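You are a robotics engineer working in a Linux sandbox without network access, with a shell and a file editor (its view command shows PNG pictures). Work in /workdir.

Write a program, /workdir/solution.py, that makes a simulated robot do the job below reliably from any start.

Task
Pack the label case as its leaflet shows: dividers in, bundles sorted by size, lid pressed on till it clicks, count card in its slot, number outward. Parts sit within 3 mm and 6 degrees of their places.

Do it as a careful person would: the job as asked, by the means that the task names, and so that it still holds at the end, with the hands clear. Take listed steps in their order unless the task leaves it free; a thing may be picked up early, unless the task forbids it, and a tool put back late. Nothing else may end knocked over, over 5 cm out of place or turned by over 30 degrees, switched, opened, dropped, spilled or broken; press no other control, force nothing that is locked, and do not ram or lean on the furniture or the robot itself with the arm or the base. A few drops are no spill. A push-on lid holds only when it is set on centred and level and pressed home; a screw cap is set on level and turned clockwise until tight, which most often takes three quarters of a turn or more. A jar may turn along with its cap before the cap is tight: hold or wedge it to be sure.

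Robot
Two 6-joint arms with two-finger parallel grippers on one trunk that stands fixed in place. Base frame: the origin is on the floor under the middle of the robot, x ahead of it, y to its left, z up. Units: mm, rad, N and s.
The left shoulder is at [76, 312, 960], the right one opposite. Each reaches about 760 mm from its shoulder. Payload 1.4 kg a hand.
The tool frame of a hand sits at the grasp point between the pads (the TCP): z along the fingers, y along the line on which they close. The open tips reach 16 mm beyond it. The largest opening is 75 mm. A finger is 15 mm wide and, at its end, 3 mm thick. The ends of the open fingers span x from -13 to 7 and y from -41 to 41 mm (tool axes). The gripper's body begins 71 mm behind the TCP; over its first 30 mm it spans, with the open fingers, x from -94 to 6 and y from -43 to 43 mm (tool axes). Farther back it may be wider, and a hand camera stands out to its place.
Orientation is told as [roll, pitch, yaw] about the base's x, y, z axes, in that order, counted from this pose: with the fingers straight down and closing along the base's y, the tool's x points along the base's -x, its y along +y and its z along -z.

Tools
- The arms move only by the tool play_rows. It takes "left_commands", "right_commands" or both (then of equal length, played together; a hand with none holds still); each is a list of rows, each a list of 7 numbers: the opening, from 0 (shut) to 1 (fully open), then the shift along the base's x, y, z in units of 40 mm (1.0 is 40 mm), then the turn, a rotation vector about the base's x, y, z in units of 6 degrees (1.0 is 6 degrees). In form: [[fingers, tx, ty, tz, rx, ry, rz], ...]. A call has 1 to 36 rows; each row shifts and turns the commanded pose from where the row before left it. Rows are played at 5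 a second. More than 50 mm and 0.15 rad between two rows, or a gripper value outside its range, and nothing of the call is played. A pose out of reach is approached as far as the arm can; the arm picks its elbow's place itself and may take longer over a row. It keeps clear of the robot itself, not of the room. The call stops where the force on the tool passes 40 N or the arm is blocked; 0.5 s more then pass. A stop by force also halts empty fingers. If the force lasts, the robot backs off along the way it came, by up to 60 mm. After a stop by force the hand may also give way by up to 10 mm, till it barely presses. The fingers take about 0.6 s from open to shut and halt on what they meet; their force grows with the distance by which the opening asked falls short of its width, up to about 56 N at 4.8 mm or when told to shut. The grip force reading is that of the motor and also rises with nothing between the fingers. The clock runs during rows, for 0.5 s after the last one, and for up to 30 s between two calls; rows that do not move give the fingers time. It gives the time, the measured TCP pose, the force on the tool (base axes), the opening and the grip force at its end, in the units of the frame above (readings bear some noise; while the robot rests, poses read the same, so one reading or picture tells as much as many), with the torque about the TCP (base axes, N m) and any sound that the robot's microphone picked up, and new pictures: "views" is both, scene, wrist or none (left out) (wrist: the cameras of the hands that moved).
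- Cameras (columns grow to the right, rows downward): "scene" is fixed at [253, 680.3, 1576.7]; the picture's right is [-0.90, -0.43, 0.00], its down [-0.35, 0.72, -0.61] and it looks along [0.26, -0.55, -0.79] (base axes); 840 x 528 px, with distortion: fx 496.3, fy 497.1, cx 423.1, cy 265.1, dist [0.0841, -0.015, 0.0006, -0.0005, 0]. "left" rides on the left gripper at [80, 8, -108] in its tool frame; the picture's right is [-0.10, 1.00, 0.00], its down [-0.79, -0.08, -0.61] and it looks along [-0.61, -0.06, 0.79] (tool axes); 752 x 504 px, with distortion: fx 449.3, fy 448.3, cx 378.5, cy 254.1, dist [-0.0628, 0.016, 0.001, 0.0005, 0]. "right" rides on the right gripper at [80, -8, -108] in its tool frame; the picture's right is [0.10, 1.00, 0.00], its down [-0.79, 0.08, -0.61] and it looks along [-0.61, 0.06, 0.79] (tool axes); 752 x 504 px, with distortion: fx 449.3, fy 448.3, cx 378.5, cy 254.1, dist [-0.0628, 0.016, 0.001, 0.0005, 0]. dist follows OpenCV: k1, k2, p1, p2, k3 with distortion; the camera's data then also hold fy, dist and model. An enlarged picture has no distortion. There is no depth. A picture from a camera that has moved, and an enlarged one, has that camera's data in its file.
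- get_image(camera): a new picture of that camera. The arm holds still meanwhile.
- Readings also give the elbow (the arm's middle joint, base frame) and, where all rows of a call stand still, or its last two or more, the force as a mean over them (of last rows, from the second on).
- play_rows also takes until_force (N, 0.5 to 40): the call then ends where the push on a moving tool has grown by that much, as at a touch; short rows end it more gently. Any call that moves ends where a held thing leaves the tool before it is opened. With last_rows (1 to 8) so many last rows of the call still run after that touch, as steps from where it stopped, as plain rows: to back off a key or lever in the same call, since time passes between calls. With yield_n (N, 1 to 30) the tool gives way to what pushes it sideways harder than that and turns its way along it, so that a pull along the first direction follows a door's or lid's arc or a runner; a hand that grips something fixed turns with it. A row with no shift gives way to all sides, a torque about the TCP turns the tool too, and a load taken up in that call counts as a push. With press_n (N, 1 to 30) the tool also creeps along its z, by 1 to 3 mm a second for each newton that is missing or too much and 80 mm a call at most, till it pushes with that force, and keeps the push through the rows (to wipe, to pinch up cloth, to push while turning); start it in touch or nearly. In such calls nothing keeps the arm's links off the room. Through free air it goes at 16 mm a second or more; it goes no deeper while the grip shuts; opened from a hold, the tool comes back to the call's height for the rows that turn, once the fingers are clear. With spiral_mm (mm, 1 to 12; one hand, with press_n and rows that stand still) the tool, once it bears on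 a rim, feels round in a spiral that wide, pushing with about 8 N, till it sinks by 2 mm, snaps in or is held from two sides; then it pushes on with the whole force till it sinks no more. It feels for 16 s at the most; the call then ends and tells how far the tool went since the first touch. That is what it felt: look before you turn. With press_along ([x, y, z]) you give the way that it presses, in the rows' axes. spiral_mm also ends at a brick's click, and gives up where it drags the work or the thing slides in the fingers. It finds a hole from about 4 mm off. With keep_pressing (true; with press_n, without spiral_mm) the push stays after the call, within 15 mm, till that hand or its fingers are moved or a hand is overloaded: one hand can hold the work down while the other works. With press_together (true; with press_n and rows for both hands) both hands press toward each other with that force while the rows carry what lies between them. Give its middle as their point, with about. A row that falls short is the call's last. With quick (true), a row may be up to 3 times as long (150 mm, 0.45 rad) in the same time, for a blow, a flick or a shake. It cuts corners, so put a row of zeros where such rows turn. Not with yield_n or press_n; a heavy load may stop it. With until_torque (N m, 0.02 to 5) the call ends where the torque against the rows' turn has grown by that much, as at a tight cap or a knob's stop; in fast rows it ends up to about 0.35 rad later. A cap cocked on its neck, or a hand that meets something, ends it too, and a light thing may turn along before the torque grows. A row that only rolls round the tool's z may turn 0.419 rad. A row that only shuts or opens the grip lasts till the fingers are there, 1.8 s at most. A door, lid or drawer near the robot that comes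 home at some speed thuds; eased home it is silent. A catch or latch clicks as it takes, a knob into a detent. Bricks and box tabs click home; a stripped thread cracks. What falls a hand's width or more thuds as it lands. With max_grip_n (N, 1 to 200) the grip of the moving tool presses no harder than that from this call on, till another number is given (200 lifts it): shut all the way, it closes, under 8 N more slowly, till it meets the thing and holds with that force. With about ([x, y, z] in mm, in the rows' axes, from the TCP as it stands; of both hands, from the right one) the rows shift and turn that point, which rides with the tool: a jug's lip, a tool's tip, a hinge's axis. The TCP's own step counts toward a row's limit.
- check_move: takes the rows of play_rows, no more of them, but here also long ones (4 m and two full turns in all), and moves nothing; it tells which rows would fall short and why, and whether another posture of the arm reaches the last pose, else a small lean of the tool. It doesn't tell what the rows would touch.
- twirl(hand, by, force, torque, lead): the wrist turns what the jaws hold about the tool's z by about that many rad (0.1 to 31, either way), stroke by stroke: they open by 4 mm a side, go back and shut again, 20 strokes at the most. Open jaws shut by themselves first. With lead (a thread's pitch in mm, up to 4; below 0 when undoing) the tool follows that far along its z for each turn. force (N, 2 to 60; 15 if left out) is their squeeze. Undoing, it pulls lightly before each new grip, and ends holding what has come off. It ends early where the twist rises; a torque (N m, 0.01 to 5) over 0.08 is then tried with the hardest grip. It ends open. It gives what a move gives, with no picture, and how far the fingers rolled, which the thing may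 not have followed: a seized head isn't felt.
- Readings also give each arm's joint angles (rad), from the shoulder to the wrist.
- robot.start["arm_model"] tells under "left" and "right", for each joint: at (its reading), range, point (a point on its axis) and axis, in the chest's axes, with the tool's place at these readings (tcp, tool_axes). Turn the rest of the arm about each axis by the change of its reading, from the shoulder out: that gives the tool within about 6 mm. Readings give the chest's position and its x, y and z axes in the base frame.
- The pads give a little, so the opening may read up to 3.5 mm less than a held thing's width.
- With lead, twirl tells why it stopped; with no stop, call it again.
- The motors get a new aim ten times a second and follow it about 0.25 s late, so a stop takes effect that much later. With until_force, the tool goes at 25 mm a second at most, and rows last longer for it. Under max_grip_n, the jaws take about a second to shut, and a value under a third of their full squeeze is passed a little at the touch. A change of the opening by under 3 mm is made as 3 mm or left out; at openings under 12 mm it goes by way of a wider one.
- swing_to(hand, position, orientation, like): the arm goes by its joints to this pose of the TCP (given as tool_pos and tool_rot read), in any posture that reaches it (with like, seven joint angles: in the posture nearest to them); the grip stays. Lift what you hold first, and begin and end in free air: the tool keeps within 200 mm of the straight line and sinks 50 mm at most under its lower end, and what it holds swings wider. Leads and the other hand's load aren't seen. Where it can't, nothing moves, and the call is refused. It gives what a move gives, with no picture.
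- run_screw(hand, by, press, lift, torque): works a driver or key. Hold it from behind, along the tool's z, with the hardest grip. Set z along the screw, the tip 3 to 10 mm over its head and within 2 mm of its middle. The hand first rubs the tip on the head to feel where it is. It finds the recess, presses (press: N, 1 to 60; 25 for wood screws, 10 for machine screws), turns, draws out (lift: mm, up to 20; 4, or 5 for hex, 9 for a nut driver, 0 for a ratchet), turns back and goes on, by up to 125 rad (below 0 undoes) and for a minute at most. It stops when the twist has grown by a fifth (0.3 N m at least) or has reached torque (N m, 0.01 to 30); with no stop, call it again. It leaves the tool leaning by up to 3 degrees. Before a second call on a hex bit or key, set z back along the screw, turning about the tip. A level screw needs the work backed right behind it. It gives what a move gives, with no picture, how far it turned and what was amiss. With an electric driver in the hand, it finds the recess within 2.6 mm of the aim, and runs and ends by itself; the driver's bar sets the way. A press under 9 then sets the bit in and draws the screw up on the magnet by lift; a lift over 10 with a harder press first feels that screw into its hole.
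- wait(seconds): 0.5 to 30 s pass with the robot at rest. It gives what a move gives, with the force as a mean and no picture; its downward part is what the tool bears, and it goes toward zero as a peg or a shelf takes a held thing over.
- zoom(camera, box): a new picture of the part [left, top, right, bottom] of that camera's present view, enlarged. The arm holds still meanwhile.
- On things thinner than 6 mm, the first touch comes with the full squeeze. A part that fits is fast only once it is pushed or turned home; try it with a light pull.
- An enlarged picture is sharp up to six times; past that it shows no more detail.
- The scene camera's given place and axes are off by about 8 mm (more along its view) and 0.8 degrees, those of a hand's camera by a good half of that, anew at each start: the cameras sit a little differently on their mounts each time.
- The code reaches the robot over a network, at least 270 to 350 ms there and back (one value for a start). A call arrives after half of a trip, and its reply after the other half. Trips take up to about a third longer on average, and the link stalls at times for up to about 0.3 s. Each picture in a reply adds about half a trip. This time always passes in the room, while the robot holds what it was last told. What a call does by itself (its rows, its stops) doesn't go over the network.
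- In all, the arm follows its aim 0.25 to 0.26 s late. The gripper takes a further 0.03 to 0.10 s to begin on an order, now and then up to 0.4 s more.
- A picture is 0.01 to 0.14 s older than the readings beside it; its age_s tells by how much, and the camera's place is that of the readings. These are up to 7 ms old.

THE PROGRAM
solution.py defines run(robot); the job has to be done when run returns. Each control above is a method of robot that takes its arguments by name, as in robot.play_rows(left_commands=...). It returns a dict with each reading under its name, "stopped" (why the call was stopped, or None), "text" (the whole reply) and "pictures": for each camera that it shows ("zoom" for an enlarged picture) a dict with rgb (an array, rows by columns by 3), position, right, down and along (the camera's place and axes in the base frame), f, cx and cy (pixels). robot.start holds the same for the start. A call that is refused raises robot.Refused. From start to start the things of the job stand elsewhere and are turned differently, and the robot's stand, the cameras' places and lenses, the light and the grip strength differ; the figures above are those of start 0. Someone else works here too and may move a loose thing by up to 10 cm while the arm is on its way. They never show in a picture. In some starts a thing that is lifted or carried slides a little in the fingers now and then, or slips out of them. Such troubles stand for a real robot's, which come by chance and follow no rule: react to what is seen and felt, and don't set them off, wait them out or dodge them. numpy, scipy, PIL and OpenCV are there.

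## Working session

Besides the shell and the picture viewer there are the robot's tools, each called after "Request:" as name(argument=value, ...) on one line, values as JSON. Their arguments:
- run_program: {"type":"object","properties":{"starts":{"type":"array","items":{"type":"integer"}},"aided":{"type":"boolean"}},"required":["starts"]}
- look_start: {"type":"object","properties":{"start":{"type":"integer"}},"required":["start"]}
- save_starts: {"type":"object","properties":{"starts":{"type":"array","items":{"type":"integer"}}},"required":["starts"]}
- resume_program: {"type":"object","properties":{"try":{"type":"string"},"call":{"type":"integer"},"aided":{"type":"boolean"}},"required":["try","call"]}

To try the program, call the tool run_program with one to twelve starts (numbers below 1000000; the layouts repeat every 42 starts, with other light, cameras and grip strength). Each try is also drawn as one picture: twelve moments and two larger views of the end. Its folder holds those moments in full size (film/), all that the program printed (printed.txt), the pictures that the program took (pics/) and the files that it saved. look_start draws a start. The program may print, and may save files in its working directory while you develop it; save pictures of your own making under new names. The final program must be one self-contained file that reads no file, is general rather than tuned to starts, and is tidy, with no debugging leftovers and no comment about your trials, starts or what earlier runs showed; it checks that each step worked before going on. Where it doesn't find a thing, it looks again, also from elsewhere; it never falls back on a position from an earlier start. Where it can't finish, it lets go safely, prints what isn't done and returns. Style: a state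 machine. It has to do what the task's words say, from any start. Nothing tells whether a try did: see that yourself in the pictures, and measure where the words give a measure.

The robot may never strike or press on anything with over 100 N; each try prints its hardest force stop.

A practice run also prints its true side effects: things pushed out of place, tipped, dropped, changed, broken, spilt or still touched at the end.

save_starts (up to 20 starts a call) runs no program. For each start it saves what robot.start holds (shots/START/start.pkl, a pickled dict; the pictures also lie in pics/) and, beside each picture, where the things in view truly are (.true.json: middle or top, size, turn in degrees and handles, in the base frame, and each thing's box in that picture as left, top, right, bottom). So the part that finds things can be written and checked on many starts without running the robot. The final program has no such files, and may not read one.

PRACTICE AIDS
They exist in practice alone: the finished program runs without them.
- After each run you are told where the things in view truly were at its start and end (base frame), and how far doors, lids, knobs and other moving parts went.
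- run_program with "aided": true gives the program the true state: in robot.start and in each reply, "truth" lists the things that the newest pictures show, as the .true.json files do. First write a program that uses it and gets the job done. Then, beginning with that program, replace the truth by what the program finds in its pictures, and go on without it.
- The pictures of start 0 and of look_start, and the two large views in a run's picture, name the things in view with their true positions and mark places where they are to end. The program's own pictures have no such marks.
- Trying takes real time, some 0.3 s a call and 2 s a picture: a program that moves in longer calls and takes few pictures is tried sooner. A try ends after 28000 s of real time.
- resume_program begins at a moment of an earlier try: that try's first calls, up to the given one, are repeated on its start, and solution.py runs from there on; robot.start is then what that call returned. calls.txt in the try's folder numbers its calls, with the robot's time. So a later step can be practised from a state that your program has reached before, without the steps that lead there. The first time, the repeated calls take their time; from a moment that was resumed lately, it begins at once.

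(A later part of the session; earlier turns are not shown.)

```bash
cd /workdir/dev && cat src/10_geometry.py src/20_parts.py src/30_vision.py
```

```text
"""Packs the label case: dividers, bundles by size, lid, count card.

Everything is worked out in the board frame: origin on the work board where the middle of the trough
stands at first, x away from the size stickers, y along the trough to the XL end, z up; mm and rad.
Each hand camera is located by fitting the edges of the known station to its picture, which also
calibrates the arm as the job goes on. The state machine is the class Packer at the end.
"""
import copy
import functools
import itertools
from collections import namedtuple

import cv2
import numpy as np
from scipy.spatial.transform import Rotation

# ----------------------------------------------------------------------------------- geometry

X, Y, Z = np.eye(3)
CORNERS = np.array(list(itertools.product((-1, 1), repeat=3)))
BOX_EDGES = CORNERS[[(a, b) for a in range(8) for b in range(a) if a ^ b in (1, 2, 4)]]


def pose(place=(0, 0, 0), axes=np.eye(3)):
    place, axes = np.asarray(place, float), np.asarray(axes, float)
    T = np.zeros(np.broadcast_shapes(place.shape[:-1], axes.shape[:-2]) + (4, 4))
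    T[..., :3, :3], T[..., :3, 3], T[..., 3, 3] = axes, place, 1
    return T


def turn(axis, angle=1.0):
    vector = np.asarray(angle, float)[..., None] * axis
    axes = Rotation.from_rotvec(vector.reshape(-1, 3)).as_matrix()
    return pose(axes=axes.reshape(vector.shape + (3,)))


def inverse(T):
    return np.linalg.inv(T)


def apply(T, points):
    points = np.asarray(points, float)
    shift = T[..., :3, 3] if points.ndim == 1 else T[..., None, :3, 3]
    return points @ np.swapaxes(T[..., :3, :3], -1, -2) + shift


def nudged(T, step):
    """T shifted by step[:3] and turned about its own origin by the rotation vector step[3:]."""
    return pose(T[..., :3, 3] + step[..., :3], (turn(step[..., 3:]) @ T)[..., :3, :3])


def difference(A, B):
    """The step that nudges B onto A."""
    shift, rotation = A[..., :3, 3] - B[..., :3, 3], A[..., :3, :3] @ np.swapaxes(B[..., :3, :3], -1, -2)
    return np.concatenate([shift, Rotation.from_matrix(rotation.reshape(-1, 3, 3)).as_rotvec().reshape(shift.shape)], -1)


def length(vectors):
    return np.linalg.norm(vectors, axis=-1)


def levelled(T):
    """T set down on the board, with only its turn about z kept."""
    return pose(T[:3, 3] * (1, 1, 0)) @ turn(Z, np.arctan2(T[1, 0], T[0, 0]))


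def spread(shift, angle, frame=np.eye(4)):
    """Covariance of a pose with these standard deviations along and about the frame's axes."""
    axes = np.kron(np.eye(2), frame[:3, :3])
    return axes @ np.diag(np.r_[np.ones(3) * shift, np.ones(3) * angle] ** 2) @ axes.T


# -------------------------------------------------------------------------------------- parts

COLOURS = dict(bench=(165, 161, 154), mat=(70, 110, 89), case=(182, 181, 181), wood=(158, 116, 74),
               cloth=(54, 54, 54), white=(220, 215, 206), card=(195, 160, 28), glass=(192, 195, 196),
               xl=(88, 152, 97), xxl=(82, 127, 186), xxxl=(205, 130, 53), red=(180, 64, 58),
               purple=(145, 110, 190), gloom=(40, 27, 14), smoke=(96, 106, 102))
SIZES = ("xl", "xxl", "xxxl")
BUNDLES = SIZES + ("red", "purple")
UNKNOWN = "cloth"  # A bundle that lies so that its coloured band doesn't show.
PLATES = ("divider", "card")

BOARD_HEIGHT = 740.0
BOARD_X, BOARD_Y, BENCH = (-257.3, 71.6), (-319.5, 319.5), -10.0
FLOOR, LEDGE, RIM, CARD_RIM, HOLDER_RIM, LEAD_IN, LID_TOP = 4.0, 7.9, 17.0, 15.0, 11.0, 1.2, 15.3
STICKER_X, STICKER_Y = -45.65, dict(xl=110.9, xxl=28.15, xxxl=-55.1)
DIVIDER_Y = (-20.2, 76.6)
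BUNDLE_Y = dict(xl=(96.7, 125.1), xxl=(56.6, 28.2, -0.2), xxxl=(-40.1, -68.5, -96.9, -125.3))
CARD_SLOT = (-50.6, -116.3)
HOLDERS = {(-87.6, 245.0): "card", (-32.6, 245.0): "divider", (22.4, 245.0): "divider"}

Step = namedtuple("Step", "kind goal")
STEPS = ([Step("divider", pose((0, y, FLOOR + 13))) for y in DIVIDER_Y]
         + [Step(size, pose((0, y, FLOOR + 12))) for size in SIZES for y in BUNDLE_Y[size]]
         + [Step("lid", pose((0, 0, LEDGE + 12.3))), Step("card", pose((*CARD_SLOT, FLOOR + 20)) @ turn(Z, np.pi / 2))])

Box = namedtuple("Box", "material pose half")


def box(material, x, y, z):
    spans = np.sort([x, y, z])
    return Box(material, pose(spans.mean(1)), np.ptp(spans, axis=1) / 2)


def walls(material, middle, outer, inner, z):
    (x, y), found = middle, []
    for s in (-1, 1):
        found.append(box(material, (x + s * inner[0], x + s * outer[0]), (y - outer[1], y + outer[1]), z))
        found.append(box(material, (x - outer[0], x + outer[0]), (y + s * inner[1], y + s * outer[1]), z))
    return found


def bevel(material, middle, axis, half_length, size):
    """A square bar standing on one edge: the lead-in of a rib or a wall, or a cut corner."""
    return Box(material, pose(middle) @ turn(axis, np.pi / 4), np.where(axis, half_length, size / 2 ** 0.5))


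def pocket(material, middle, outer, inner, z):
    """Four walls with a lead-in round their inner top edge."""
    (x, y), (wide, long), neck = middle, np.add(inner, LEAD_IN), z[1] - LEAD_IN
    found = walls(material, middle, outer, inner, (z[0], neck)) + walls(material, middle, outer, (wide, long), (neck, z[1]))
    for s in (-1, 1):
        found.append(bevel(material, (x + s * wide, y, neck), Y, long, LEAD_IN))
        found.append(bevel(material, (x, y + s * long, neck), X, wide, LEAD_IN))
    return found


def board_boxes():
    found = [box("mat", BOARD_X, BOARD_Y, (-0.5, 0)), box("wood", BOARD_X, BOARD_Y, (BENCH, -0.1))]
    for (x, y), kind in HOLDERS.items():
        wide, long = dict(card=(1.5, 22.8), divider=(1.85, 24.3))[kind]
        found += pocket("wood", (x, y), (8, 29.05), (wide, long), (0, HOLDER_RIM))
        found.append(box("gloom", (x - wide, x + wide), (y - long, y + long), (9.4, 9.6)))
    return found


def case_boxes():
    found = [box("case", (-59.7, 31.55), (-148.2, 148.2), (0, FLOOR))]
    found += walls("case", (0, 0), (31.7, 148.2), (26, 143), (1, LEDGE))
    found += pocket("case", (0, 0), (26.65, 143.45), (23.55, 140.2), (FLOOR, RIM))
    found += pocket("case", CARD_SLOT, (6.0, 27.05), (1.45, 22.75), (FLOOR, CARD_RIM))
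    for y, side, end in itertools.product(DIVIDER_Y, (-3.4, 3.4), (-1, 1)):
        found.append(box("case", (end * 19.6, end * 24), (y + side - 1.53, y + side + 1.53), (FLOOR, RIM - 1.15)))
        found.append(bevel("case", (end * 21.8, y + side, RIM - 1.15), X, 2.2, 1.53))
    for size, y in STICKER_Y.items():
        found.append(box(size, (STICKER_X - 10.05, STICKER_X + 10.05), (y - 24.05, y + 24.05), (FLOOR, FLOOR + 0.2)))
    return found


SHAPES = {size: [box("cloth", (-22.1, 22.1), (-13.9, 13.9), (-11.6, 11.6)), box(size, (-22.4, 22.4), (-8.9, 8.9), (-12, 12))]
          for size in BUNDLES + (UNKNOWN,)}
SHAPES.update(divider=[box("white", (-23.1, 23.1), (-1.2, 1.2), (-11.3, 11.3)), box("white", (-21.4, 21.4), (-1.2, 1.2), (-13, 13)),
                       *(bevel("white", (x, 0, z), Y, 1.2, 1.7) for x in (-21.4, 21.4) for z in (-11.3, 11.3))],
              card=[box("card", (-22, 22), (-1, 1), (-20, 20))],
              lid=[box("smoke", (-30.1, 30.1), (-146.9, 146.9), (-12.2, 12.2)), box("glass", (-30.1, 30.1), (-146.9, 146.9), (12.2, LID_TOP)),
                   box("case", (-6.9, 6.9), (-27.7, 27.7), (LID_TOP, 35.6))],
              robot=[box("cloth", (-100, 150), (-600, 600), (830, 853))],
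              board=board_boxes(), case=case_boxes(), station=board_boxes() + case_boxes())


class Thing:
    """A rigid thing made of boxes. A bundle's print is on its +z face, the card's on its +y face."""

    def __init__(self, kind, where):
        self.kind, self.pose, self.print_seen, self.packed = kind, where, False, False
        boxes = SHAPES[kind]
        self.frames = np.array([b.pose for b in boxes])
        self.halves = np.array([b.half for b in boxes])
        self.colours = np.array([COLOURS[b.material] for b in boxes], float)
        self.clear = np.array([b.material in ("glass", "smoke") for b in boxes])
        self.half = self.halves.max(0)
        top_only = BOX_EDGES[(BOX_EDGES[:, :, 2] > 0).all(1)]
        self.edges = np.concatenate([apply(b.pose, (BOX_EDGES if b.half[2] > 0.3 else top_only) * b.half)
                                     for b in boxes])

    @property
    def middle(self):
        return self.pose[:3, 3]

    def reach(self, where, direction=Z):
        """How far the thing extends from its middle in a direction, when posed so."""
        return np.abs(direction @ where[..., :3, :3]) @ self.half

    def outline(self):
        """Points along the edges of its main box, in its own axes."""
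        ends = apply(self.frames[0], BOX_EDGES * self.half)
        return np.concatenate([np.linspace(a, b, 2 + int(length(b - a) / 12)) for a, b in ends])

    def twins(self):
        """The turns that leave it as good as unchanged."""
        axes = dict(card=[], divider=[X, Y, Z]).get(self.kind, [Z])
        return np.array([np.eye(4)] + [turn(axis, np.pi) for axis in axes])


class Solids:
    """The boxes of several things, for casting rays at. A lid that is packed counts as opaque unless see_in is set."""

    def __init__(self, things, see_in=True):
        self.frames = np.concatenate([t.pose @ t.frames for t in things])
        self.halves = np.concatenate([t.halves for t in things])
        self.colours = np.concatenate([t.colours for t in things])
        self.clear = np.concatenate([t.clear & (see_in or not t.packed) for t in things])

    def cast(self, eye, rays):
        """For each unit ray: the distance to the first opaque box, its normal there, and the colour seen."""
        axes, rows = self.frames[:, :3, :3], np.arange(len(rays))
        start = np.einsum("mji,mj->im", axes, eye - self.frames[:, :3, 3]).astype(np.float32)[:, None]
        slope = (rays @ axes.transpose(2, 1, 0) + 1e-9).astype(np.float32)
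        middle, half = -start / slope, self.halves.T.astype(np.float32)[:, None] / np.abs(slope)
        entry = middle - half
        distance = entry.max(0)
        distance[(distance > (middle + half).min(0)) | (distance < 0)] = np.inf

        def first(allowed):
            masked = np.where(allowed, distance, np.inf)
            index = masked.argmin(1)
            face, hit = entry[:, rows, index].argmax(0), np.isfinite(masked[rows, index])[:, None]
            normal = np.where(hit, -np.sign(slope[face, rows, index])[:, None] * axes[index, :, face], Z)
            colour = np.where(hit, self.colours[index], COLOURS["bench"])
            return masked[rows, index], normal, colour

        depth, normal, seen = first(~self.clear)
        seen = seen * (0.53 + 0.47 * np.maximum(normal[:, 2:], 0))
        if self.clear.any():
            glass_depth, _, glass = first(self.clear)
            seen += 0.28 * (glass_depth < depth)[:, None] * (glass - seen)
        return depth, normal, seen


# ------------------------------------------------------------------------------------- vision

# One finger's outline as the hand camera sees it (tool axes, y from the pad outwards): up the
# outer edge, over the tip and down the far edge of the pad.
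FINGER = np.array([[6.04, 22.87, -49.0], [5.98, 13.22, -25.75], [5.88, 7.56, -11.94], [5.71, 6.13, -3.3],
                   [5.91, 2.59, 15.5], [5.0, 0.15, 15.57], [-5.22, 0.04, 15.21], [-17.84, 0.05, 1.17],
                   [-32.99, 1.1, -15.45], [-44.75, 1.91, -28.38]])

Probes = namedtuple("Probes", "points pixels normals contrast doubt")
Fit = namedtuple("Fit", "pose information share count")


def contrast(before, after):
    return np.log((after + 15) / (before + 15))


def hue_and_brightness(change):
    return change - change.mean(-1, keepdims=True), change.mean(-1)


def chroma(rgb):
    logs = np.log(np.asarray(rgb, np.float32) + 10)
    return logs - logs.mean(-1, keepdims=True)


class View:
    """A picture, with the pose that its camera is believed to have."""

    def __init__(self, picture):
        self.image = cv2.GaussianBlur(np.asarray(picture["rgb"], np.float32), (0, 0), 0.7)
        self.size = np.array(self.image.shape[1::-1])
        self.lens = np.array([[picture["f"], 0, picture["cx"]],
                              [0, picture.get("fy", picture["f"]), picture["cy"]], [0, 0, 1.0]])
        self.distortion = np.array(picture.get("dist", np.zeros(5)), float)
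        axes = Rotation.from_matrix(np.c_[picture["right"], picture["down"], picture["along"]]).as_matrix()
        self.pose = pose(picture["position"], axes)
        self.free = np.ones(self.image.shape[:2], np.uint8)

    @property
    def eye(self):
        return self.pose[:3, 3]

    def project(self, points):
        local = (points - self.eye) @ self.pose[:3, :3]
        depth = np.maximum(local[..., 2], 0.1)
        x, y, (k1, k2, p1, p2) = local[..., 0] / depth, local[..., 1] / depth, self.distortion[:4]
        r = np.minimum(x * x + y * y, 2.5)
        gain = 1 + k1 * r + k2 * r * r + 2 * p1 * np.clip(y, -2, 2) + 2 * p2 * np.clip(x, -2, 2)
        return np.stack([x * gain + p2 * r, y * gain + p1 * r], -1) * np.diag(self.lens)[:2] + self.lens[:2, 2]

    def rays(self, pixels):
        flat = cv2.undistortPoints(np.asarray(pixels, float).reshape(-1, 1, 2), self.lens, self.distortion)[:, 0]
        rays = np.c_[flat, np.ones(len(flat))] @ self.pose[:3, :3].T
        return rays / length(rays)[:, None]

    def on_level(self, pixel, z):
        ray = self.rays(pixel)[0]
        return self.eye + ray * (z - self.eye[2]) / min(ray[2], -0.01)

    def shows(self, pixels):
        inside = ((pixels > 4) & (pixels < self.size - 5)).all(-1)
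        index = np.clip(pixels, 0, self.size - 1).astype(int)
        return inside & (self.free[index[..., 1], index[..., 0]] > 0)

    def colours(self, pixels):
        grid = pixels.astype(np.float32).reshape(len(pixels), -1, 2)
        found = cv2.remap(self.image, grid, None, cv2.INTER_LINEAR, borderMode=cv2.BORDER_REPLICATE)
        return found.reshape(pixels.shape[:-1] + (3,))

    def hide_hand(self, tool, opening):
        """Marks the part of the picture that the hand's own fingers and body cover."""
        root = [[-80, 2, -60], [6, 2, -66], [6, 29, -66], [6, 28, -56]]
        outlines = [(np.r_[FINGER, root] + Y * opening / 2) * (1, side, 1) for side in (-1, 1)]
        outlines.append(np.array([[7, -45, -62], [7, 45, -62], [7, 45, -90], [7, -45, -90]]))
        covered = np.zeros_like(self.free)
        for outline in outlines:
            cv2.fillPoly(covered, [self.project(apply(tool, outline)).round().astype(np.int32)], 1)
        self.free = 1 - cv2.dilate(covered, np.ones((9, 9)))

    def balanced(self):
        """The picture, tinted so that the green board has its usual colour."""
        rgb = self.image[::4, ::4].reshape(-1, 3)
        mat = rgb[length(chroma(rgb) - chroma(COLOURS["mat"])) < 0.17]
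        return self.image * np.float32(COLOURS["mat"] / np.median(mat, 0) if len(mat) > 200 else 1)

    def materials(self):
        """A mask for each material, from the colour of each pixel."""
        rgb, names = self.balanced, BUNDLES + ("card", "mat", "wood", "case")
        hues, known = chroma(rgb), chroma([COLOURS[name] for name in names])
        nearest = (hues @ known.T - (known ** 2).sum(1) / 2).argmax(-1)
        masks = {name: nearest == index for index, name in enumerate(names)}
        brightness = rgb.max(-1)
        masks["cloth"] = (masks["case"] & (brightness < 75)) | (brightness < 28)
        masks["white"] = masks["case"] & (brightness > 85) & (length(hues - known[-1]) < 0.11)
        return {name: mask & (self.free > 0) for name, mask in masks.items()}


def edge_probes(view, thing, others):
    """Points on the thing's edges that should show, with the change of colour expected across each."""
    ends = apply(thing.pose, thing.edges)
    spans = ends[:, 1] - ends[:, 0]
    pixels_per_mm = view.lens[0, 0] / np.maximum(length(ends.mean(1) - view.eye), 90)
    sizes = length(spans) * pixels_per_mm
    counts = np.clip(sizes / 8, 1 if len(ends) > 100 else np.clip(sizes / 2.5, 1, 12), 100).astype(int)
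    edge = np.repeat(np.arange(len(ends)), counts)
    along = (np.arange(len(edge)) - (np.cumsum(counts) - counts)[edge] + 0.5) / counts[edge]
    points = ends[edge, 0] + along[:, None] * spans[edge]
    pixels = view.project(points)
    tangents = (view.project(points + 0.001 * spans[edge]) - pixels) * 1000
    keep = view.shows(pixels) & (length(tangents) * np.minimum(along, 1 - along) > 2)
    solids = Solids([thing] + others)
    sight = points[keep] - view.eye
    depths = Solids([thing] + others, thing.kind != "case").cast(view.eye, sight / length(sight)[:, None])[0]
    keep[keep] = depths > length(sight) - 0.15
    if keep.sum() < 8:
        return None
    points, pixels, tangents = points[keep], pixels[keep], tangents[keep]
    normals = tangents[:, ::-1] * (-1, 1) / length(tangents)[:, None]
    (_, facing_a, seen_a), (_, facing_b, seen_b) = (solids.cast(view.eye, view.rays(pixels + k * normals)) for k in (-1.5, 1.5))
    change, shaded = contrast(seen_a, seen_b), np.minimum(facing_a[:, 2], facing_b[:, 2]) < 0.6
    doubt = 0.15 * shaded + 0.4 * (thing.kind == "divider")  # How bright a divider looks depends on the shadows.
    keep = length(change) > 0.06
    if keep.sum() < 8:
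        return None
    return Probes(points[keep], pixels[keep], normals[keep], change[keep], doubt[keep])


def finger_probes(view, tool, opening):
    points, normals = [], []
    for side, k in itertools.product((-1, 1), range(len(FINGER) - 1)):
        a, b = apply(tool, (FINGER[k:k + 2] + Y * opening / 2) * (1, side, 1))
        tangent = view.project(b) - view.project(a)
        count = max(6, int(length(tangent) / 5))
        along = np.linspace(0.05, 0.95, count) if length(b - a) > 5 else np.linspace(0.4, 0.6, count)
        points.append(a + along[:, None] * (b - a))
        normals.append(np.tile(side * tangent[::-1] * (-1, 1) / length(tangent), (count, 1)))
    points = np.concatenate(points)
    return Probes(points, view.project(points), np.concatenate(normals), np.full(points.shape, 0.8),
                  np.full(len(points), 0.15))


def edge_matches(view, probes, radius):
    """For each probe, the offsets along its normal of the likeliest edges, and their scores."""
    steps = np.arange(-radius - 3, radius + 4)
    lines = probes.pixels[:, None] + steps[:, None] * probes.normals[:, None]
    across = probes.normals[:, None, ::-1] * (1, -1)
    profile = sum(view.colours(lines + k * across) for k in (-1.5, 0, 1.5)) / 3
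    slope = length(profile[:, 2:] - profile[:, :-2])
    before, here, after = slope[:, 1:-3], slope[:, 2:-2], slope[:, 3:-1]
    hue, brightness = hue_and_brightness(contrast(profile[:, 1:-5], profile[:, 5:-1]))
    due_hue, due_brightness = hue_and_brightness(0.85 * probes.contrast[:, None])
    doubt = probes.doubt[:, None]
    misfit = (length(hue - due_hue) / (0.03 + 0.4 * length(due_hue) + 0.03 * (doubt > 0))) ** 2
    misfit += ((brightness - due_brightness) / (0.1 + 0.35 * np.abs(due_brightness) + 0.5 * length(due_hue) + doubt)) ** 2
    strength = np.minimum(np.hypot(2.5 * length(hue), brightness) / np.minimum(np.hypot(2.5 * length(due_hue), due_brightness), 0.15), 1)
    scores = np.exp(-0.5 * misfit) * strength ** 2 * ((here > before) & (here >= after) & (here > 3))
    offsets = steps[3:-3] + np.clip(0.5 * (before - after) / np.minimum(before - 2 * here + after, -1e-6), -1, 1)
    best = np.argsort(-scores, 1)[:, :5]
    return np.take_along_axis(offsets, best, 1), np.take_along_axis(scores, best, 1)


def fit_pose(view, probe, expected, covariance, radius, start=None, camera=False):
    """Fits a pose so that the edges given by probe(pose) fall on edges of the picture.

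    The pose is a thing's, or with camera=True the view's own. It is drawn towards the expected
    one as the covariance allows; edges are first sought within radius pixels.
    """
    current, stiffness = expected if start is None else start, np.linalg.inv(covariance)
    radii = [int(r) for r in (radius, radius / 2, radius / 5) if r >= 5] + [4, 3]
    for radius in radii:
        probes = probe(current)
        if probes is None:
            return Fit(expected, np.zeros((6, 6)), 0.0, 0)
        moved = view.project(probes.points + 0.05 * np.eye(3)[:, None]) - probes.pixels
        slopes = (moved * probes.normals).sum(2).T / 0.05
        slopes = np.c_[slopes, np.cross(probes.points - current[:3, 3], slopes)] * (-1 if camera else 1)
        offsets, scores = edge_matches(view, probes, radius)
        pull, step = stiffness @ difference(current, expected), np.zeros(6)
        for blur in np.geomspace(0.6 * radius, max(0.6, radius / 10), 14):
            votes = scores * np.exp(-0.5 * ((offsets - (slopes @ step)[:, None]) / blur) ** 2)
            total = votes.sum(1)
            weights = total / (total + 0.08) * np.sqrt(scores.max(1))
            weighted = slopes.T * weights / (2 * blur) ** 2
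            targets = (votes * offsets).sum(1) / (total + 1e-12)
            step = np.linalg.solve(weighted @ slopes + stiffness, weighted @ targets - pull)
        current = nudged(current, step)
    hue, brightness = hue_and_brightness(probes.contrast)
    matched = weights[np.hypot(2.5 * length(hue), brightness) > 0.15] > 0.35
    return Fit(current, weighted @ slopes, float(matched.sum() / max(len(matched), 1)), len(matched))


def fit_camera(view, landmark, others, expected, covariance, radius):
    def probe(where):
        trial.pose = where
        return edge_probes(trial, landmark, others)

    trial = copy.copy(view)
    return fit_pose(trial, probe, expected, covariance, radius, camera=True)


def fit_thing(view, kind, expected, others, covariance, radius):
    """Fits a thing close to where it is expected, and from farther off if that matches clearly better."""
    near, far = (fit_pose(view, lambda where: edge_probes(view, Thing(kind, where), others), expected, covariance, r)
                 for r in (4, radius))
    return far if far.share > near.share + 0.03 else near


def loosened(fit, covariance):
    return fit._replace(information=fit.information @ np.linalg.inv(np.eye(6) + covariance @ fit.information))


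def merged(fits):
    first, information = fits[0].pose, sum(fit.information for fit in fits)
    pull = sum(fit.information @ difference(fit.pose, first) for fit in fits)
    step = np.linalg.solve(information + np.linalg.inv(spread(30, 0.1)), pull)
    return fits[0]._replace(pose=nudged(first, step), information=information)


def blobs(mask, least):
    """The middles and areas of the patches of a mask, largest first."""
    mask = cv2.morphologyEx(mask.astype(np.uint8), cv2.MORPH_CLOSE, np.ones((3, 3)))
    _, _, stats, middles = cv2.connectedComponentsWithStats(cv2.morphologyEx(mask, cv2.MORPH_OPEN, np.ones((3, 3))))
    return sorted(((m, s[4]) for m, s in zip(middles[1:], stats[1:]) if s[4] >= least), key=lambda b: -b[1])


def find_case(view, model, contents=()):
    """Seeks the size stickers in a view whose frame has z = 0 on the board.

    Returns the case's rough pose in that frame and the camera's fit in the case's own frame, or None.
    """
    def agreement(case, material, points):
        pixels = view.project(apply(case, points))
        shown = view.materials[material][tuple(pixels[view.shows(pixels)].astype(int).T[::-1])]
        return (shown.sum() + 1) / (len(shown) + 2)

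    marks = {size: [(STICKER_X + x, middle + y, FLOOR) for x in (-7, 7) for y in range(-20, 21, 5)]
             for size, middle in STICKER_Y.items()}
    marks["case"] = [(STICKER_X + x, y, FLOOR) for x in (-7, 0, 7) for y in (-22, -13, -4, 60, 70, 79)]
    marks["mat"] = [(x, y, 0) for x in (-85, -72, 60) for y in range(-200, 201, 20)]
    spots = {size: [view.on_level(m, FLOOR) for m, _ in blobs(view.materials[size], 20)[:10]] for size in SIZES}
    guesses = []
    for first, second in itertools.combinations(SIZES, 2):
        for a, b in itertools.product(spots[first], spots[second]):
            if abs(length(a - b) / (STICKER_Y[first] - STICKER_Y[second]) - 1) < 0.25:
                middle = (STICKER_X, (STICKER_Y[first] + STICKER_Y[second]) / 2, FLOOR)
                guesses.append(pose((a + b) / 2) @ turn(Z, np.arctan2(b[0] - a[0], a[1] - b[1])) @ inverse(pose(middle)))
    guesses.sort(key=lambda case: -sum(agreement(case, *mark) for mark in marks.items()))
    found = [(case, fit_camera(view, Thing(model, pose()), list(contents), inverse(case) @ view.pose, spread(30, 0.08), 40))
             for case in guesses[:3]]
    return max((f for f in found if f[1].share > 0.5 and f[1].count > 120), key=lambda f: f[1].share, default=None)


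def resting_turns(kind):
    """The ways in which a thing of this kind may be found lying, flat or propped on an edge."""
    half_turn, full_turn = (turn(Z, np.radians(np.arange(0, end, 10))) for end in (180, 360))
    if kind == UNKNOWN:
        return half_turn @ turn(X, np.pi / 2)
    if kind in BUNDLES:
        return np.concatenate([half_turn, half_turn @ turn(X, np.pi / 2), half_turn @ turn(Y, np.pi / 2),
                               full_turn @ turn(X, 0.4), full_turn @ turn(Y, 0.35)])
    return np.concatenate([half_turn @ turn(X, np.pi / 2), half_turn, full_turn @ turn(X, 0.9)])


def match_patch(view, kind, pixel, level):
    """The few poses of a thing that rests on a level that would best explain the coloured patch at a pixel."""
    shrink = min(1.0, length(view.on_level(pixel, level) - view.eye) / view.lens[0, 0])
    thing, boxes = Thing(kind, None), SHAPES[kind][:2 if kind in BUNDLES else 1]
    crop = np.array([[shrink, 0, 64 - shrink * pixel[0]], [0, shrink, 64 - shrink * pixel[1]]])
    evidence = [cv2.warpAffine((2 * view.materials[b.material].astype(np.float32) - 1) * view.free, crop, (128, 128))
                for b in boxes]
    found = []
    for turned in resting_turns(kind):
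        height = level + thing.reach(turned)
        where = pose(view.on_level(pixel, height)) @ turned
        eye, drawing = apply(inverse(where), view.eye), np.zeros((80, 80), np.uint8)
        for index, b in enumerate(boxes):
            corners = ((view.project(apply(where, CORNERS * b.half)) - pixel) * shrink + 40).round().astype(np.int32)
            for axis in (0, 2) if index else (0, 1, 2):
                if abs(eye[axis]) > b.half[axis]:
                    cv2.fillConvexPoly(drawing, cv2.convexHull(corners[CORNERS[:, axis] * eye[axis] > 0]), index + 1)
        scores = [cv2.matchTemplate(e, (drawing == index + 1).astype(np.float32), cv2.TM_CCORR) * (index + 1)
                  for index, e in enumerate(evidence)]
        _, best, _, at = cv2.minMaxLoc(sum(scores) * (scores[0] > 0))
        found.append((best, pose(view.on_level(pixel + (np.array(at) - 24) / shrink, height)) @ turned))
    return [where for score, where in sorted(found, key=lambda f: -f[0])[:3] if score > 100]


def match_lid(view, bare):
    """The pose of the lid that would best explain where the bare board looks paler than elsewhere."""
    green, half, cell = chroma(COLOURS["mat"]), SHAPES["lid"][0].half, 3
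    paleness = (np.clip(1 - chroma(view.balanced) @ green / (green @ green), 0, 0.5) - 0.2) * bare * view.free
    grid = np.moveaxis(np.mgrid[-480:300:cell, -480:480:cell, 2 * half[2]:2 * half[2] + 1], 0, -1)[:, :, 0]
    evidence = cv2.remap(paleness.astype(np.float32), view.project(grid).astype(np.float32), None, cv2.INTER_LINEAR)
    found = []
    for turned in turn(Z, np.radians(np.arange(0, 180, 2))):
        drawing = np.zeros((111, 111), np.float32)
        for border, value in ((12, -1), (0, 1)):
            corners = apply(turned, CORNERS * (half + border))[:, 1::-1] / cell + 55
            cv2.fillConvexPoly(drawing, cv2.convexHull(corners.round().astype(np.int32)), value)
        _, best, _, (column, row) = cv2.minMaxLoc(cv2.matchTemplate(evidence, drawing, cv2.TM_CCORR))
        found.append((best, pose(grid[row + 55, column + 55] - half[2] * Z) @ turned))
    return [where for score, where in sorted(found, key=lambda f: -f[0])[:1] if score > 150]


def shows_print(view, thing, axis, others):
    """Whether the thing's face on this axis that is turned to the camera is printed; None if it can't be told."""
    eye = apply(inverse(thing.pose), view.eye)
    side = np.sign(eye[axis]) * thing.half[axis]
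    reach = (4, 16)[axis == 1]
    grid = [np.insert([a, b], axis, side) for b in np.linspace(-reach, reach, 9) for a in np.arange(-18.0, 19)]
    points = apply(thing.pose, grid)
    sight, pixels = points - view.eye, view.project(points)
    shown = view.shows(pixels) & (Solids(others).cast(view.eye, sight / length(sight)[:, None])[0] > length(sight))
    steepness = (abs(eye[axis]) - abs(side)) / length(eye)
    if steepness < 0.25 or shown.mean() < 0.7:
        return None
    brightness = (np.log(view.colours(pixels).mean(1) + 5) * shown).reshape(9, -1)
    strokes = np.percentile(cv2.morphologyEx(brightness, cv2.MORPH_BLACKHAT, np.ones((1, 9))).ravel()[shown], 90)
    if strokes > 0.09:
        return True
    return False if strokes < 0.055 and steepness * view.lens[0, 0] > 0.7 * length(eye) else None
```

```bash
cd /workdir/dev && cat src/40_arm.py src/50_workplace.py
```

```text
# --------------------------------------------------------------------------------------- arms

JOINTS = ((Z, (0, 0, 0)), (Y, (20, 0, 0)), (Y, (0, 0, 264)), (Y, (-60, 0, 245)), (X, (0, 0, 74)), (Z, (0, 0, 0)))
WRIST_TO_TCP = np.array([44, 0, 166.3])
STRAIGHT_ELBOW = np.arctan2(60, 245)
STRETCHED_ELBOW = STRAIGHT_ELBOW + 0.65
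JOINT_LOW = np.array([-1.9, -1.5, STRAIGHT_ELBOW + 0.25, -1.53, -1.53, -2.05])
JOINT_HIGH = np.array([1.9, 2.05, 3.05, 1.53, 1.53, 2.05])
FINGERS_DOWN = pose(axes=np.diag([-1, 1, -1]))
WIDE_OPEN = 75.0
# Points on the gripper's body and on the camera, in tool axes.
HAND_BULK = np.array([*itertools.product((-95, -44, 7), (-45, 45), (-71, -101, -150)),
                      *((x, y, z) for x, z in ((88, -102), (102, -120), (86, -132)) for y in (-19, -6, 6, 19))], float)
# Balls (tool axes; x, y, z, radius) that the robot keeps off the edge of its slab (arm's axes; x, z).
HAND_BALLS = np.array([[89, 0, -128, 35], [-85, 34, -59, 30], [-85, -34, -59, 30], [-22, 0, -50, 65]])
SLAB_EDGE = (74, -107)
PLAY = spread(0.8, 0.003)
# Likely size of an arm's errors: of its stand, joint offsets, joint sag per mm of lever, of its tool.
ERROR_SPREAD = np.r_[30, 30, 10, 0.005, 0.005, 0.06, [0.04] * 6, [1e-4] * 6, 2, 2, 2, [0.006] * 3]


def link_frames(joints):
    frames = [np.eye(4)]
    for k, (axis, offset) in enumerate(JOINTS):
        frames.append(frames[-1] @ pose(offset) @ turn(axis, joints[..., k]))
    return np.stack(frames[1:], -3)


def tool_at(joints):
    return link_frames(joints)[..., -1, :, :] @ pose(WRIST_TO_TCP)


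def joints_at(tool):
    """Joint angles for a tool pose in the arm's own frame; out of reach, the elbow comes out straight."""
    upper, fore, last = (length(np.array(offset)) for _, offset in JOINTS[2:5])
    x, y, z = np.moveaxis(apply(tool, -WRIST_TO_TCP), -1, 0)
    swing = np.arctan2(y, x)
    axes = turn(Z, -swing) @ tool
    pitch = np.arctan2(axes[..., 0, 2], axes[..., 2, 2]) % (2 * np.pi)
    out, up = np.hypot(x, y) - JOINTS[1][1][0] - last * np.sin(pitch), z - last * np.cos(pitch)
    bend = np.arccos(np.clip((out ** 2 + up ** 2 - upper ** 2 - fore ** 2) / (2 * upper * fore), -1, 1))
    shoulder = np.arctan2(out, up) - np.arctan2(fore * np.sin(bend), upper + fore * np.cos(bend))
    elbow = bend + STRAIGHT_ELBOW
    return np.stack([swing, shoulder, elbow, pitch - shoulder - elbow, -np.arcsin(np.clip(axes[..., 1, 2], -1, 1)),
                     np.arctan2(axes[..., 1, 0], axes[..., 1, 1])], -1)


def joint_errors(errors, joints):
    frames = link_frames(joints)
    axes = np.einsum("...kij,kj->...ki", frames[..., :3, :3], np.array([axis for axis, _ in JOINTS]))
    hand = apply(frames[..., -1, :, :], 66 * Z)
    levers = np.cross(axes, hand[..., None, :] - frames[..., :3, 3])[..., 2]
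    return errors[..., 6:12] - errors[..., 12:18] * levers


def true_tool(errors, joints):
    stand, tool = nudged(np.eye(4), errors[..., :6]), nudged(np.eye(4), errors[..., 18:])
    return stand @ tool_at(joints + joint_errors(errors, joints)) @ tool


class Arm:
    """One arm: turns true poses in the board frame into rows, and learns its errors from its camera."""

    def __init__(self, robot, side):
        self.robot, self.side, self.outward = robot, side, 1 if side == "left" else -1
        points = robot.start["arm_model"][side]["point"]
        self.foot = pose(np.add(robot.start["chest position"], [*points[0][:2], points[1][2]]))
        self.stand = self.foot
        self.errors, self.error_covariance, self.slack = np.zeros(24), np.diag(ERROR_SPREAD ** 2), np.eye(4)
        self.prior, self.sightings, self.located = (self.errors, np.diag(ERROR_SPREAD ** -2)), [], False
        self.opening, self.clicked = WIDE_OPEN, False
        self.note(robot.start)
        self.command = self.reading
        self.mount = inverse(self.reading) @ View(robot.start["pictures"][side]).pose
        self.mount_fits = [Fit(inverse(self.mount), np.linalg.inv(spread(7, 0.004)), 1.0, 0)]

    def note(self, reply):
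        self.stopped, self.width = reply.get("stopped"), reply[self.side + "_grip_width"]
        self.clicked |= "snap" in reply.get("heard", "")
        axes = Rotation.from_euler("xyz", reply[self.side + "_tool_rot"]).as_matrix()
        self.reading = pose(reply[self.side + "_tool_pos"], axes) @ FINGERS_DOWN

    @property
    def joints(self):
        return joints_at(inverse(self.foot) @ self.reading)

    @property
    def tool(self):
        return self.tool_for(self.joints)

    @property
    def stretched(self):
        """Whether the elbow is so straight that the joints' friction may be taken for a push on the tool."""
        return self.joints[2] < STRETCHED_ELBOW

    @property
    def robot_frame(self):
        return self.stand @ nudged(np.eye(4), self.errors[:6] * (1, 1, 1, 0, 0, 0)) @ inverse(self.foot)

    def tool_for(self, joints):
        return self.stand @ true_tool(self.errors, joints) @ self.slack

    def joints_for(self, tool):
        """The joint readings that give a true pose; one that is too far is drawn in, so that the elbow stays bent."""
        stand, end = self.stand @ nudged(np.eye(4), self.errors[:6]), nudged(np.eye(4), self.errors[18:]) @ self.slack
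        true = joints_at(inverse(stand) @ tool @ inverse(end))
        joints = true - joint_errors(self.errors, true - self.errors[6:12])
        return joints + np.maximum(JOINT_LOW[2] + 0.01 - joints[..., 2:3], 0) * (0, -0.5, 1, -0.5, 0, 0)

    def leeway(self, tool):
        """How far a pose is from a joint's limit, in rad, or from the robot's own body, in units of 100 mm."""
        joints = self.joints_for(tool)
        bulk, balls = (apply(tool_at(joints), points) for points in (HAND_BULK, HAND_BALLS[:, :3]))
        from_foot = np.maximum(bulk[..., 0] - 75, np.abs(bulk[..., 1]) - 55)
        from_slab = length(np.maximum(balls[..., ::2] - SLAB_EDGE, 0)) - HAND_BALLS[:, 3]
        return np.concatenate([joints - JOINT_LOW, JOINT_HIGH - joints, from_foot / 100, from_slab / 100], -1).min(-1)

    def within_reach(self, tool):
        return self.tool_for(np.clip(self.joints_for(tool), JOINT_LOW + 0.01, JOINT_HIGH - 0.01))

    def falls_short(self, tool):
        return length((self.within_reach(tool) - tool)[:3, 3]) > 1.5

    def camera_slopes(self, joints):
        trials = self.errors + np.r_[np.zeros((1, 24)), 1e-3 * np.diag(ERROR_SPREAD)]
        cameras = self.stand @ true_tool(trials, joints[..., None, :]) @ self.mount
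        changes = difference(cameras[..., 1:, :, :], cameras[..., :1, :, :])
        return cameras[..., 0, :, :], np.swapaxes(changes, -1, -2) / (1e-3 * ERROR_SPREAD)

    def camera_covariance(self):
        slopes = self.camera_slopes(self.joints)[1]
        return slopes @ self.error_covariance @ slopes.T + PLAY

    def view_of(self, picture):
        view = View(picture)
        self.reading = view.pose @ self.mount_fits[0].pose
        if self.width > WIDE_OPEN - 0.3 and len(self.mount_fits) < 6:
            self.learn_mount(view)
        view.pose = self.tool @ self.mount
        view.hide_hand(self.tool, self.width)
        return view

    def look(self):
        return self.view_of(self.robot.get_image(camera=self.side)["pictures"][self.side])

    def learn_mount(self, view):
        """Finds where the camera sits on the hand from the outline of the open fingers."""
        nominal, view.pose = self.mount_fits[0].pose, np.eye(4)
        fit = fit_pose(view, lambda tool: finger_probes(view, tool, WIDE_OPEN), nominal, spread(7, 0.004), 70)
        if fit.share > 0.55:
            self.mount_fits.append(fit)
            self.mount = inverse(merged(self.mount_fits).pose)

    def learn(self, fit):
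        """Refits the arm's errors to the camera poses measured so far."""
        weight, (assumed, stiffness), self.located = loosened(fit, PLAY).information, self.prior, True
        self.sightings.append((self.joints, fit.pose, weight))
        joints, cameras, weights = map(np.array, zip(*self.sightings))
        crowding = (length(joints - joints[:, None]) < 0.08).sum(1)
        for attempt in range(3):
            expected, slopes = self.camera_slopes(joints)
            misses = difference(cameras, expected)
            trust = 1 / crowding / (1 + attempt * np.einsum("ni,nij,nj->n", misses, weights, misses) / 50)
            weighted = trust[:, None, None] * np.swapaxes(slopes, 1, 2) @ weights
            self.error_covariance = np.linalg.inv((weighted @ slopes).sum(0) + stiffness)
            pull = np.einsum("nij,nj->i", weighted, misses) - stiffness @ (self.errors - assumed)
            self.errors = self.errors + self.error_covariance @ pull
        tool = self.stand @ true_tool(self.errors, self.joints)
        camera = nudged(tool @ self.mount, PLAY @ weight @ difference(fit.pose, tool @ self.mount))
        self.slack = inverse(tool) @ camera @ inverse(self.mount)

    def doubt_stand(self):
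        """Keeps what has been learnt, except just where the arm stands: the board may have been dragged."""
        self.error_covariance[:6, :6] += spread((5, 5, 0), (0, 0, 0.012))
        self.prior, self.sightings = (self.errors, np.linalg.inv(self.error_covariance)), []

    @property
    def lag(self):
        return difference(self.reading, self.command)

    def play(self, steps, **options):
        """Plays steps of the commanded pose; False if the robot stopped short."""
        rows = np.c_[np.full(len(steps), self.opening / WIDE_OPEN), steps / np.repeat([40, np.radians(6)], 3)].tolist()
        for first in range(0, len(rows), 36):
            self.note(self.robot.play_rows(**{self.side + "_commands": rows[first:first + 36]}, **options))
            if self.stopped:
                self.command = self.reading
                return False
        self.command = functools.reduce(nudged, steps, self.command)
        return True

    def move(self, *tools, pace=30.0, touching=False, **options):
        """Takes the tool through true poses, at so many mm a row; in free air, its lag is learnt as well."""
        path = np.r_[[self.command], self.foot @ tool_at(self.joints_for(np.array(tools)))]
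        legs = difference(path[1:], path[:-1])
        counts = 1 + np.maximum(length(legs[:, :3]) / pace, length(legs[:, 3:]) / 0.14).astype(int)
        arrived = self.play(np.repeat(legs / counts[:, None], counts, 0), **options)
        if not touching:
            self.learn_lag()
        return arrived

    def learn_lag(self):
        self.command = nudged(self.command, self.lag * (0.25 if length(self.lag[:3]) < 5 else 1))

    def set_fingers(self, opening, **options):
        self.opening = min(opening, WIDE_OPEN)
        self.play(np.zeros((2, 6)), **options)


# ---------------------------------------------------------------------------------- workplace

WORK_AREA = np.array([[-330, -440], [150, 400]])
# Among the many edges of the case, a thing has to match this well to be believed.
SHARE_IN_CASE = dict(divider=0.58, card=0.5, lid=0.45)
# Where to look for a bundle that has slid far between the pads.
SLIDES = np.array([(x, 0, z, 0, tip, 0) for x, z in ((0, 0), (-9, 0), (9, 0), (0, 8), (-18, 0), (18, 0)) for tip in (0, -0.3, 0.3)])


def settled(thing, where, level):
    """The pose in which the thing lies flat on a level, on the face that is lowest now."""
    up = where[:3, np.abs(where[2, :3]).argmax()]
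    axis = np.cross(up * np.sign(up[2]), Z)
    flat = nudged(where, np.r_[0, 0, 0, axis / np.sinc(np.arcsin(length(axis)) / np.pi)])
    flat[2, 3] = level + thing.reach(flat)
    return flat


def caught(thing):
    """The poses that a thing would have if one end or side of it, or all of it, had caught on something."""
    feet = pose((np.array([X, -X, Y, -Y]) - Z) * thing.half)
    return [*(thing.pose @ feet @ turn(np.array([Y, -Y, -X, X]), 0.3) @ inverse(feet)), pose(12 * Z) @ thing.pose]


def confined(thing, where):
    """The pose itself, or if it has a plate standing in a holder, the very pose that the holder allows."""
    stands = pose([(*middle, thing.half[2]) for middle in HOLDERS])[:, None] @ turn(Z, [np.pi / 2, -np.pi / 2])
    for stand in stands.reshape(-1, 4, 4):
        miss = difference(where, stand)
        if thing.kind in PLATES and length(miss[:3]) < 4 and length(miss[3:]) < 0.07:
            return stand
    return where


class Workplace:
    """What is known of the things on the bench, kept up to date from the hand cameras."""

    def __init__(self):
        self.board, self.case, self.robot = (Thing(kind, pose()) for kind in ("board", "case", "robot"))
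        self.things, self.case_seen, self.held_seen = [], False, False
        self.lost = [(kind, WORK_AREA.mean(0)) for kind in PLATES + SIZES + ("lid",)]
        self.held = self.in_hand = self.as_gripped = None

    def others(self, thing=None):
        return [t for t in [self.board, self.case, self.robot] + self.things if t is not thing]

    def in_case(self, thing):
        x, y, _ = apply(inverse(self.case.pose), thing.middle)
        return thing is not self.held and -60 < x < 32 and abs(y) < 149

    def level_under(self, thing):
        if self.in_case(thing):
            return LEDGE if thing.kind == "lid" else FLOOR
        for lid in self.things:
            if lid.kind == "lid" != thing.kind and (np.abs(apply(inverse(lid.pose), thing.middle)) < lid.half)[:2].all():
                return lid.middle[2] + LID_TOP
        return 0 if BOARD_X[0] < thing.middle[0] < BOARD_X[1] and abs(thing.middle[1]) < BOARD_Y[1] else BENCH

    def observe(self, arm):
        """Takes a picture, and finds its camera, the case and what the hand holds."""
        view = arm.look()
        if not arm.located:
            found = find_case(view, "station")
            if not found:
                return view
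            arm.learn(found[1])
        self.robot.pose = arm.robot_frame
        if self.held:
            self.held.pose = arm.tool @ self.in_hand
        self.place_camera(arm, view)
        if self.held:
            self.find_held(arm, view)
        return view

    def place_camera(self, arm, view):
        expected, covariance = arm.tool @ arm.mount, 4 * arm.camera_covariance()
        doubt = np.trace(covariance[:3, :3]) ** 0.5 / 200 + np.trace(covariance[3:, 3:]) ** 0.5
        radius = np.clip(view.lens[0, 0] * doubt, 15, 40)
        lever = np.c_[np.r_[X, 0, 0, 0], np.r_[Y, 0, 0, 0], np.r_[np.cross(Z, expected[:3, 3] - self.case.middle), Z]]
        drift = lever @ np.diag([1.5, 1.5, 0.01]) ** 2 @ lever.T
        veiled = self.held and self.held.kind == "lid"
        for allowed, reach in ((covariance, radius), (covariance + spread(10, 0.04), 70)):
            by_board = fit_camera(view, self.board, self.others(self.board), expected, allowed, reach)
            by_case = fit_camera(view, self.case, self.others(self.case), expected, allowed + 4 * drift, reach + 5)
            self.case_seen = by_case.share > (0.42 if veiled else 0.5) and by_case.count > 25
            fits = [loosened(by_case, drift)] * self.case_seen + [by_board] * (by_board.share > 0.45 and by_board.count > 30)
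            if fits:
                arm.learn(merged(fits))
                break
        view.pose = arm.tool @ arm.mount
        if self.case_seen:
            self.move_case(view.pose @ inverse(by_case.pose) @ self.case.pose, view.eye)
        elif by_case.count > 50:
            contents = [Thing(t.kind, inverse(self.case.pose) @ t.pose) for t in self.things if self.in_case(t)]
            found = find_case(view, "case", contents)
            if found:
                self.move_case(view.pose @ inverse(found[1].pose), view.eye)
                self.case_seen = True

    def move_case(self, where, eye):
        """Moves the case with its contents, keeping the part of it that is near the eye as it was seen."""
        near = pose(np.clip(apply(inverse(where), eye)[1], -140, 140) * Y)
        change = levelled(where @ near) @ inverse(self.case.pose @ near)
        for thing in [t for t in self.things if self.in_case(t)] + [self.case]:
            thing.pose = change @ thing.pose

    def find_held(self, arm, view):
        """Fits the held thing as it was gripped, unless it clearly shows elsewhere between the pads."""
        tool, kind, others = arm.tool, self.held.kind, self.others(self.held)
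        best = fit_thing(view, kind, tool @ self.as_gripped, others, spread(0.3, (0.007, 0.003, 0.007), tool), 6)
        for slid in nudged(self.as_gripped, SLIDES):
            fit = fit_thing(view, kind, tool @ slid, others, spread((3, 0.3, 3), (0.01, 0.1, 0.01), tool), 25)
            if fit.share > max(best.share + (0.05 if kind in SIZES else 0.4), 0.6):
                self.as_gripped, best = inverse(tool) @ fit.pose, fit
            if best.share > 0.72 or kind not in SIZES:
                break
        self.in_hand, self.held.pose = inverse(tool) @ best.pose, best.pose
        self.held_seen = best.share > 0.5 or kind not in SIZES

    def fit_resting(self, view, kind, guess, others, radius=12):
        """Fits a thing that lies somewhere; if lying flat on what is under it matches about as well, it is held to that."""
        thing = Thing(kind, guess)
        level, hemmed_in = self.level_under(thing), self.in_case(thing)
        shift, angle = ((0.8, 2, 2), 0.06) if hemmed_in else ((6, 6, 3), 0.03 if kind == "lid" else 0.15)
        best = fit_thing(view, kind, guess, others, spread(shift, angle), radius)
        if hemmed_in and kind != "lid" and best.share < 0.72 and best.count > 25:
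            fits = [fit_thing(view, kind, where, others, spread(4, 0.1), radius) for where in caught(thing)]
            best = max([best] + fits, key=lambda fit: fit.share)
        if best.pose[2, 3] - thing.reach(best.pose) < level - 5:
            best = best._replace(share=0)
        least = best.share - 0.15
        for where in (guess, best.pose):
            flat = settled(thing, where, level)
            change = difference(flat, where)
            if length(change[3:]) < 0.125 and abs(change[2]) < 6:
                flat[:3, 3] = view.on_level(view.project(where[:3, 3]), flat[2, 3])
                fit = fit_thing(view, kind, flat, others, spread(np.minimum(shift, (3, 3, 0.1)), (0.005, 0.005, angle)), 8)
                if fit.share > max(least, 0.45):
                    best, least = fit, fit.share
        return best._replace(share=0) if hemmed_in and best.share < SHARE_IN_CASE.get(kind, 0.62) else best

    def find_again(self, view, thing):
        """Whether the thing is about where it was, which updates its pose; None if it doesn't show."""
        fit = self.fit_resting(view, thing.kind, thing.pose, self.others(thing))
        if fit.count < 25:
            return None
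        if fit.share > 0.45:
            change, lengthwise = difference(fit.pose, thing.pose), thing.pose[:3, 0]
            end_on = abs(apply(inverse(thing.pose), view.eye)[1]) < 0.3 * length(view.eye - thing.middle)
            if thing.kind in PLATES and end_on:
                change[:3] -= lengthwise * (lengthwise @ change[:3])
            thing.pose = confined(thing, nudged(thing.pose, change))
            self.find_print(view, thing)
        return fit.share > 0.45

    def find_print(self, view, thing):
        """Turns a thing's pose over if its print shows on the other side than believed."""
        if thing.kind in SIZES + ("card",):
            axis, flip = (1, Z) if thing.kind == "card" else (2, X)
            printed = shows_print(view, thing, axis, self.others(thing))
            if printed is not None:
                thing.print_seen = True
                if printed != (apply(inverse(thing.pose), view.eye)[axis] > 0):
                    thing.pose = thing.pose @ turn(flip, np.pi)

    def take_stock(self, view, sought=None):
        """Forgets the things that are gone from a view, and adds those that are new in it."""
        for thing in list(self.things):
            in_range = length(thing.middle - view.eye) < 400 and view.shows(view.project(thing.middle))
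            if in_range and not thing.packed and self.find_again(view, thing) is False:
                self.lose(thing, thing.middle)
        for middle, kind in itertools.product(HOLDERS, ("card", "divider")):
            guess = pose((*middle, SHAPES[kind][0].half[2])) @ turn(Z, np.pi / 2)
            if length(guess[:3, 3] - view.eye) < 400:
                self.add_best(view, kind, [guess])
        self.add_patches(view, BUNDLES + (UNKNOWN,) + (sought,) * (sought in PLATES and self.lacks(sought)))
        if self.lacks("lid"):
            bare = self.unexplained(view, *set(COLOURS) - {"mat", "wood"}) & ~self.unexplained(view, "mat")
            self.add_best(view, "lid", [where for where in match_lid(view, bare) if where[0, 3] < BOARD_X[1] - 25])

    def lose(self, thing, near):
        self.things.remove(thing)
        self.lost.append((thing.kind, near[:2]))

    def add_patches(self, view, kinds=BUNDLES):
        """Adds the things that show as patches of their colour where none is known; returns them."""
        known = len(self.things)
        for kind in kinds:
            material = SHAPES[kind][-1].material
            for pixel, _ in blobs(view.materials[material] & self.unexplained(view, material), 60)[:12]:
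                spot = view.on_level(pixel, 10)
                near = length(spot - view.eye) < 450 and (np.clip(spot[:2], *WORK_AREA) == spot[:2]).all()
                if near and self.unexplained(view, material)[int(pixel[1]), int(pixel[0])]:
                    self.add_best(view, kind, match_patch(view, kind, pixel, self.level_under(Thing(kind, pose(spot)))))
        return self.things[known:]

    def unread(self):
        """The bundles on their sides whose print hasn't been looked for."""
        return [t for t in self.things if t.kind in SIZES + (UNKNOWN,) and not t.print_seen and abs(t.pose[2, 2]) < 0.75]

    def lacks(self, kind):
        return sum(t.kind == kind for t in self.things) < sum(step.kind == kind for step in STEPS)

    def unexplained(self, view, *materials):
        """The pixels where nothing known would show one of these materials."""
        mask = np.ones(view.free.shape, np.uint8)
        for thing in self.others():
            for b in SHAPES[thing.kind]:
                if b.material in materials:
                    edges = np.linspace(*np.swapaxes(BOX_EDGES, 0, 1), 2 + int(b.half.max() / 20)).reshape(-1, 3)
                    pixels = view.project(apply(thing.pose @ b.pose, edges * (b.half + 2)))
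                    cv2.fillConvexPoly(mask, cv2.convexHull(np.clip(pixels, -9999, 9999).astype(np.int32)), 0)
        return mask > 0

    def add_best(self, view, kind, guesses):
        fits = [self.fit_resting(view, kind, g, self.others()) for g in guesses if not self.taken(g)]
        fits = [f for f in fits if f.share > 0.55 and f.count > 25 and not self.taken(f.pose)]
        if fits:
            thing = Thing(kind, None)
            thing.pose = confined(thing, max(fits, key=lambda f: f.share).pose)
            self.things.append(thing)
            self.find_print(view, thing)

    def taken(self, where):
        return any(length(t.middle - where[:3, 3]) < 12 for t in self.things if t.kind != "lid")
```

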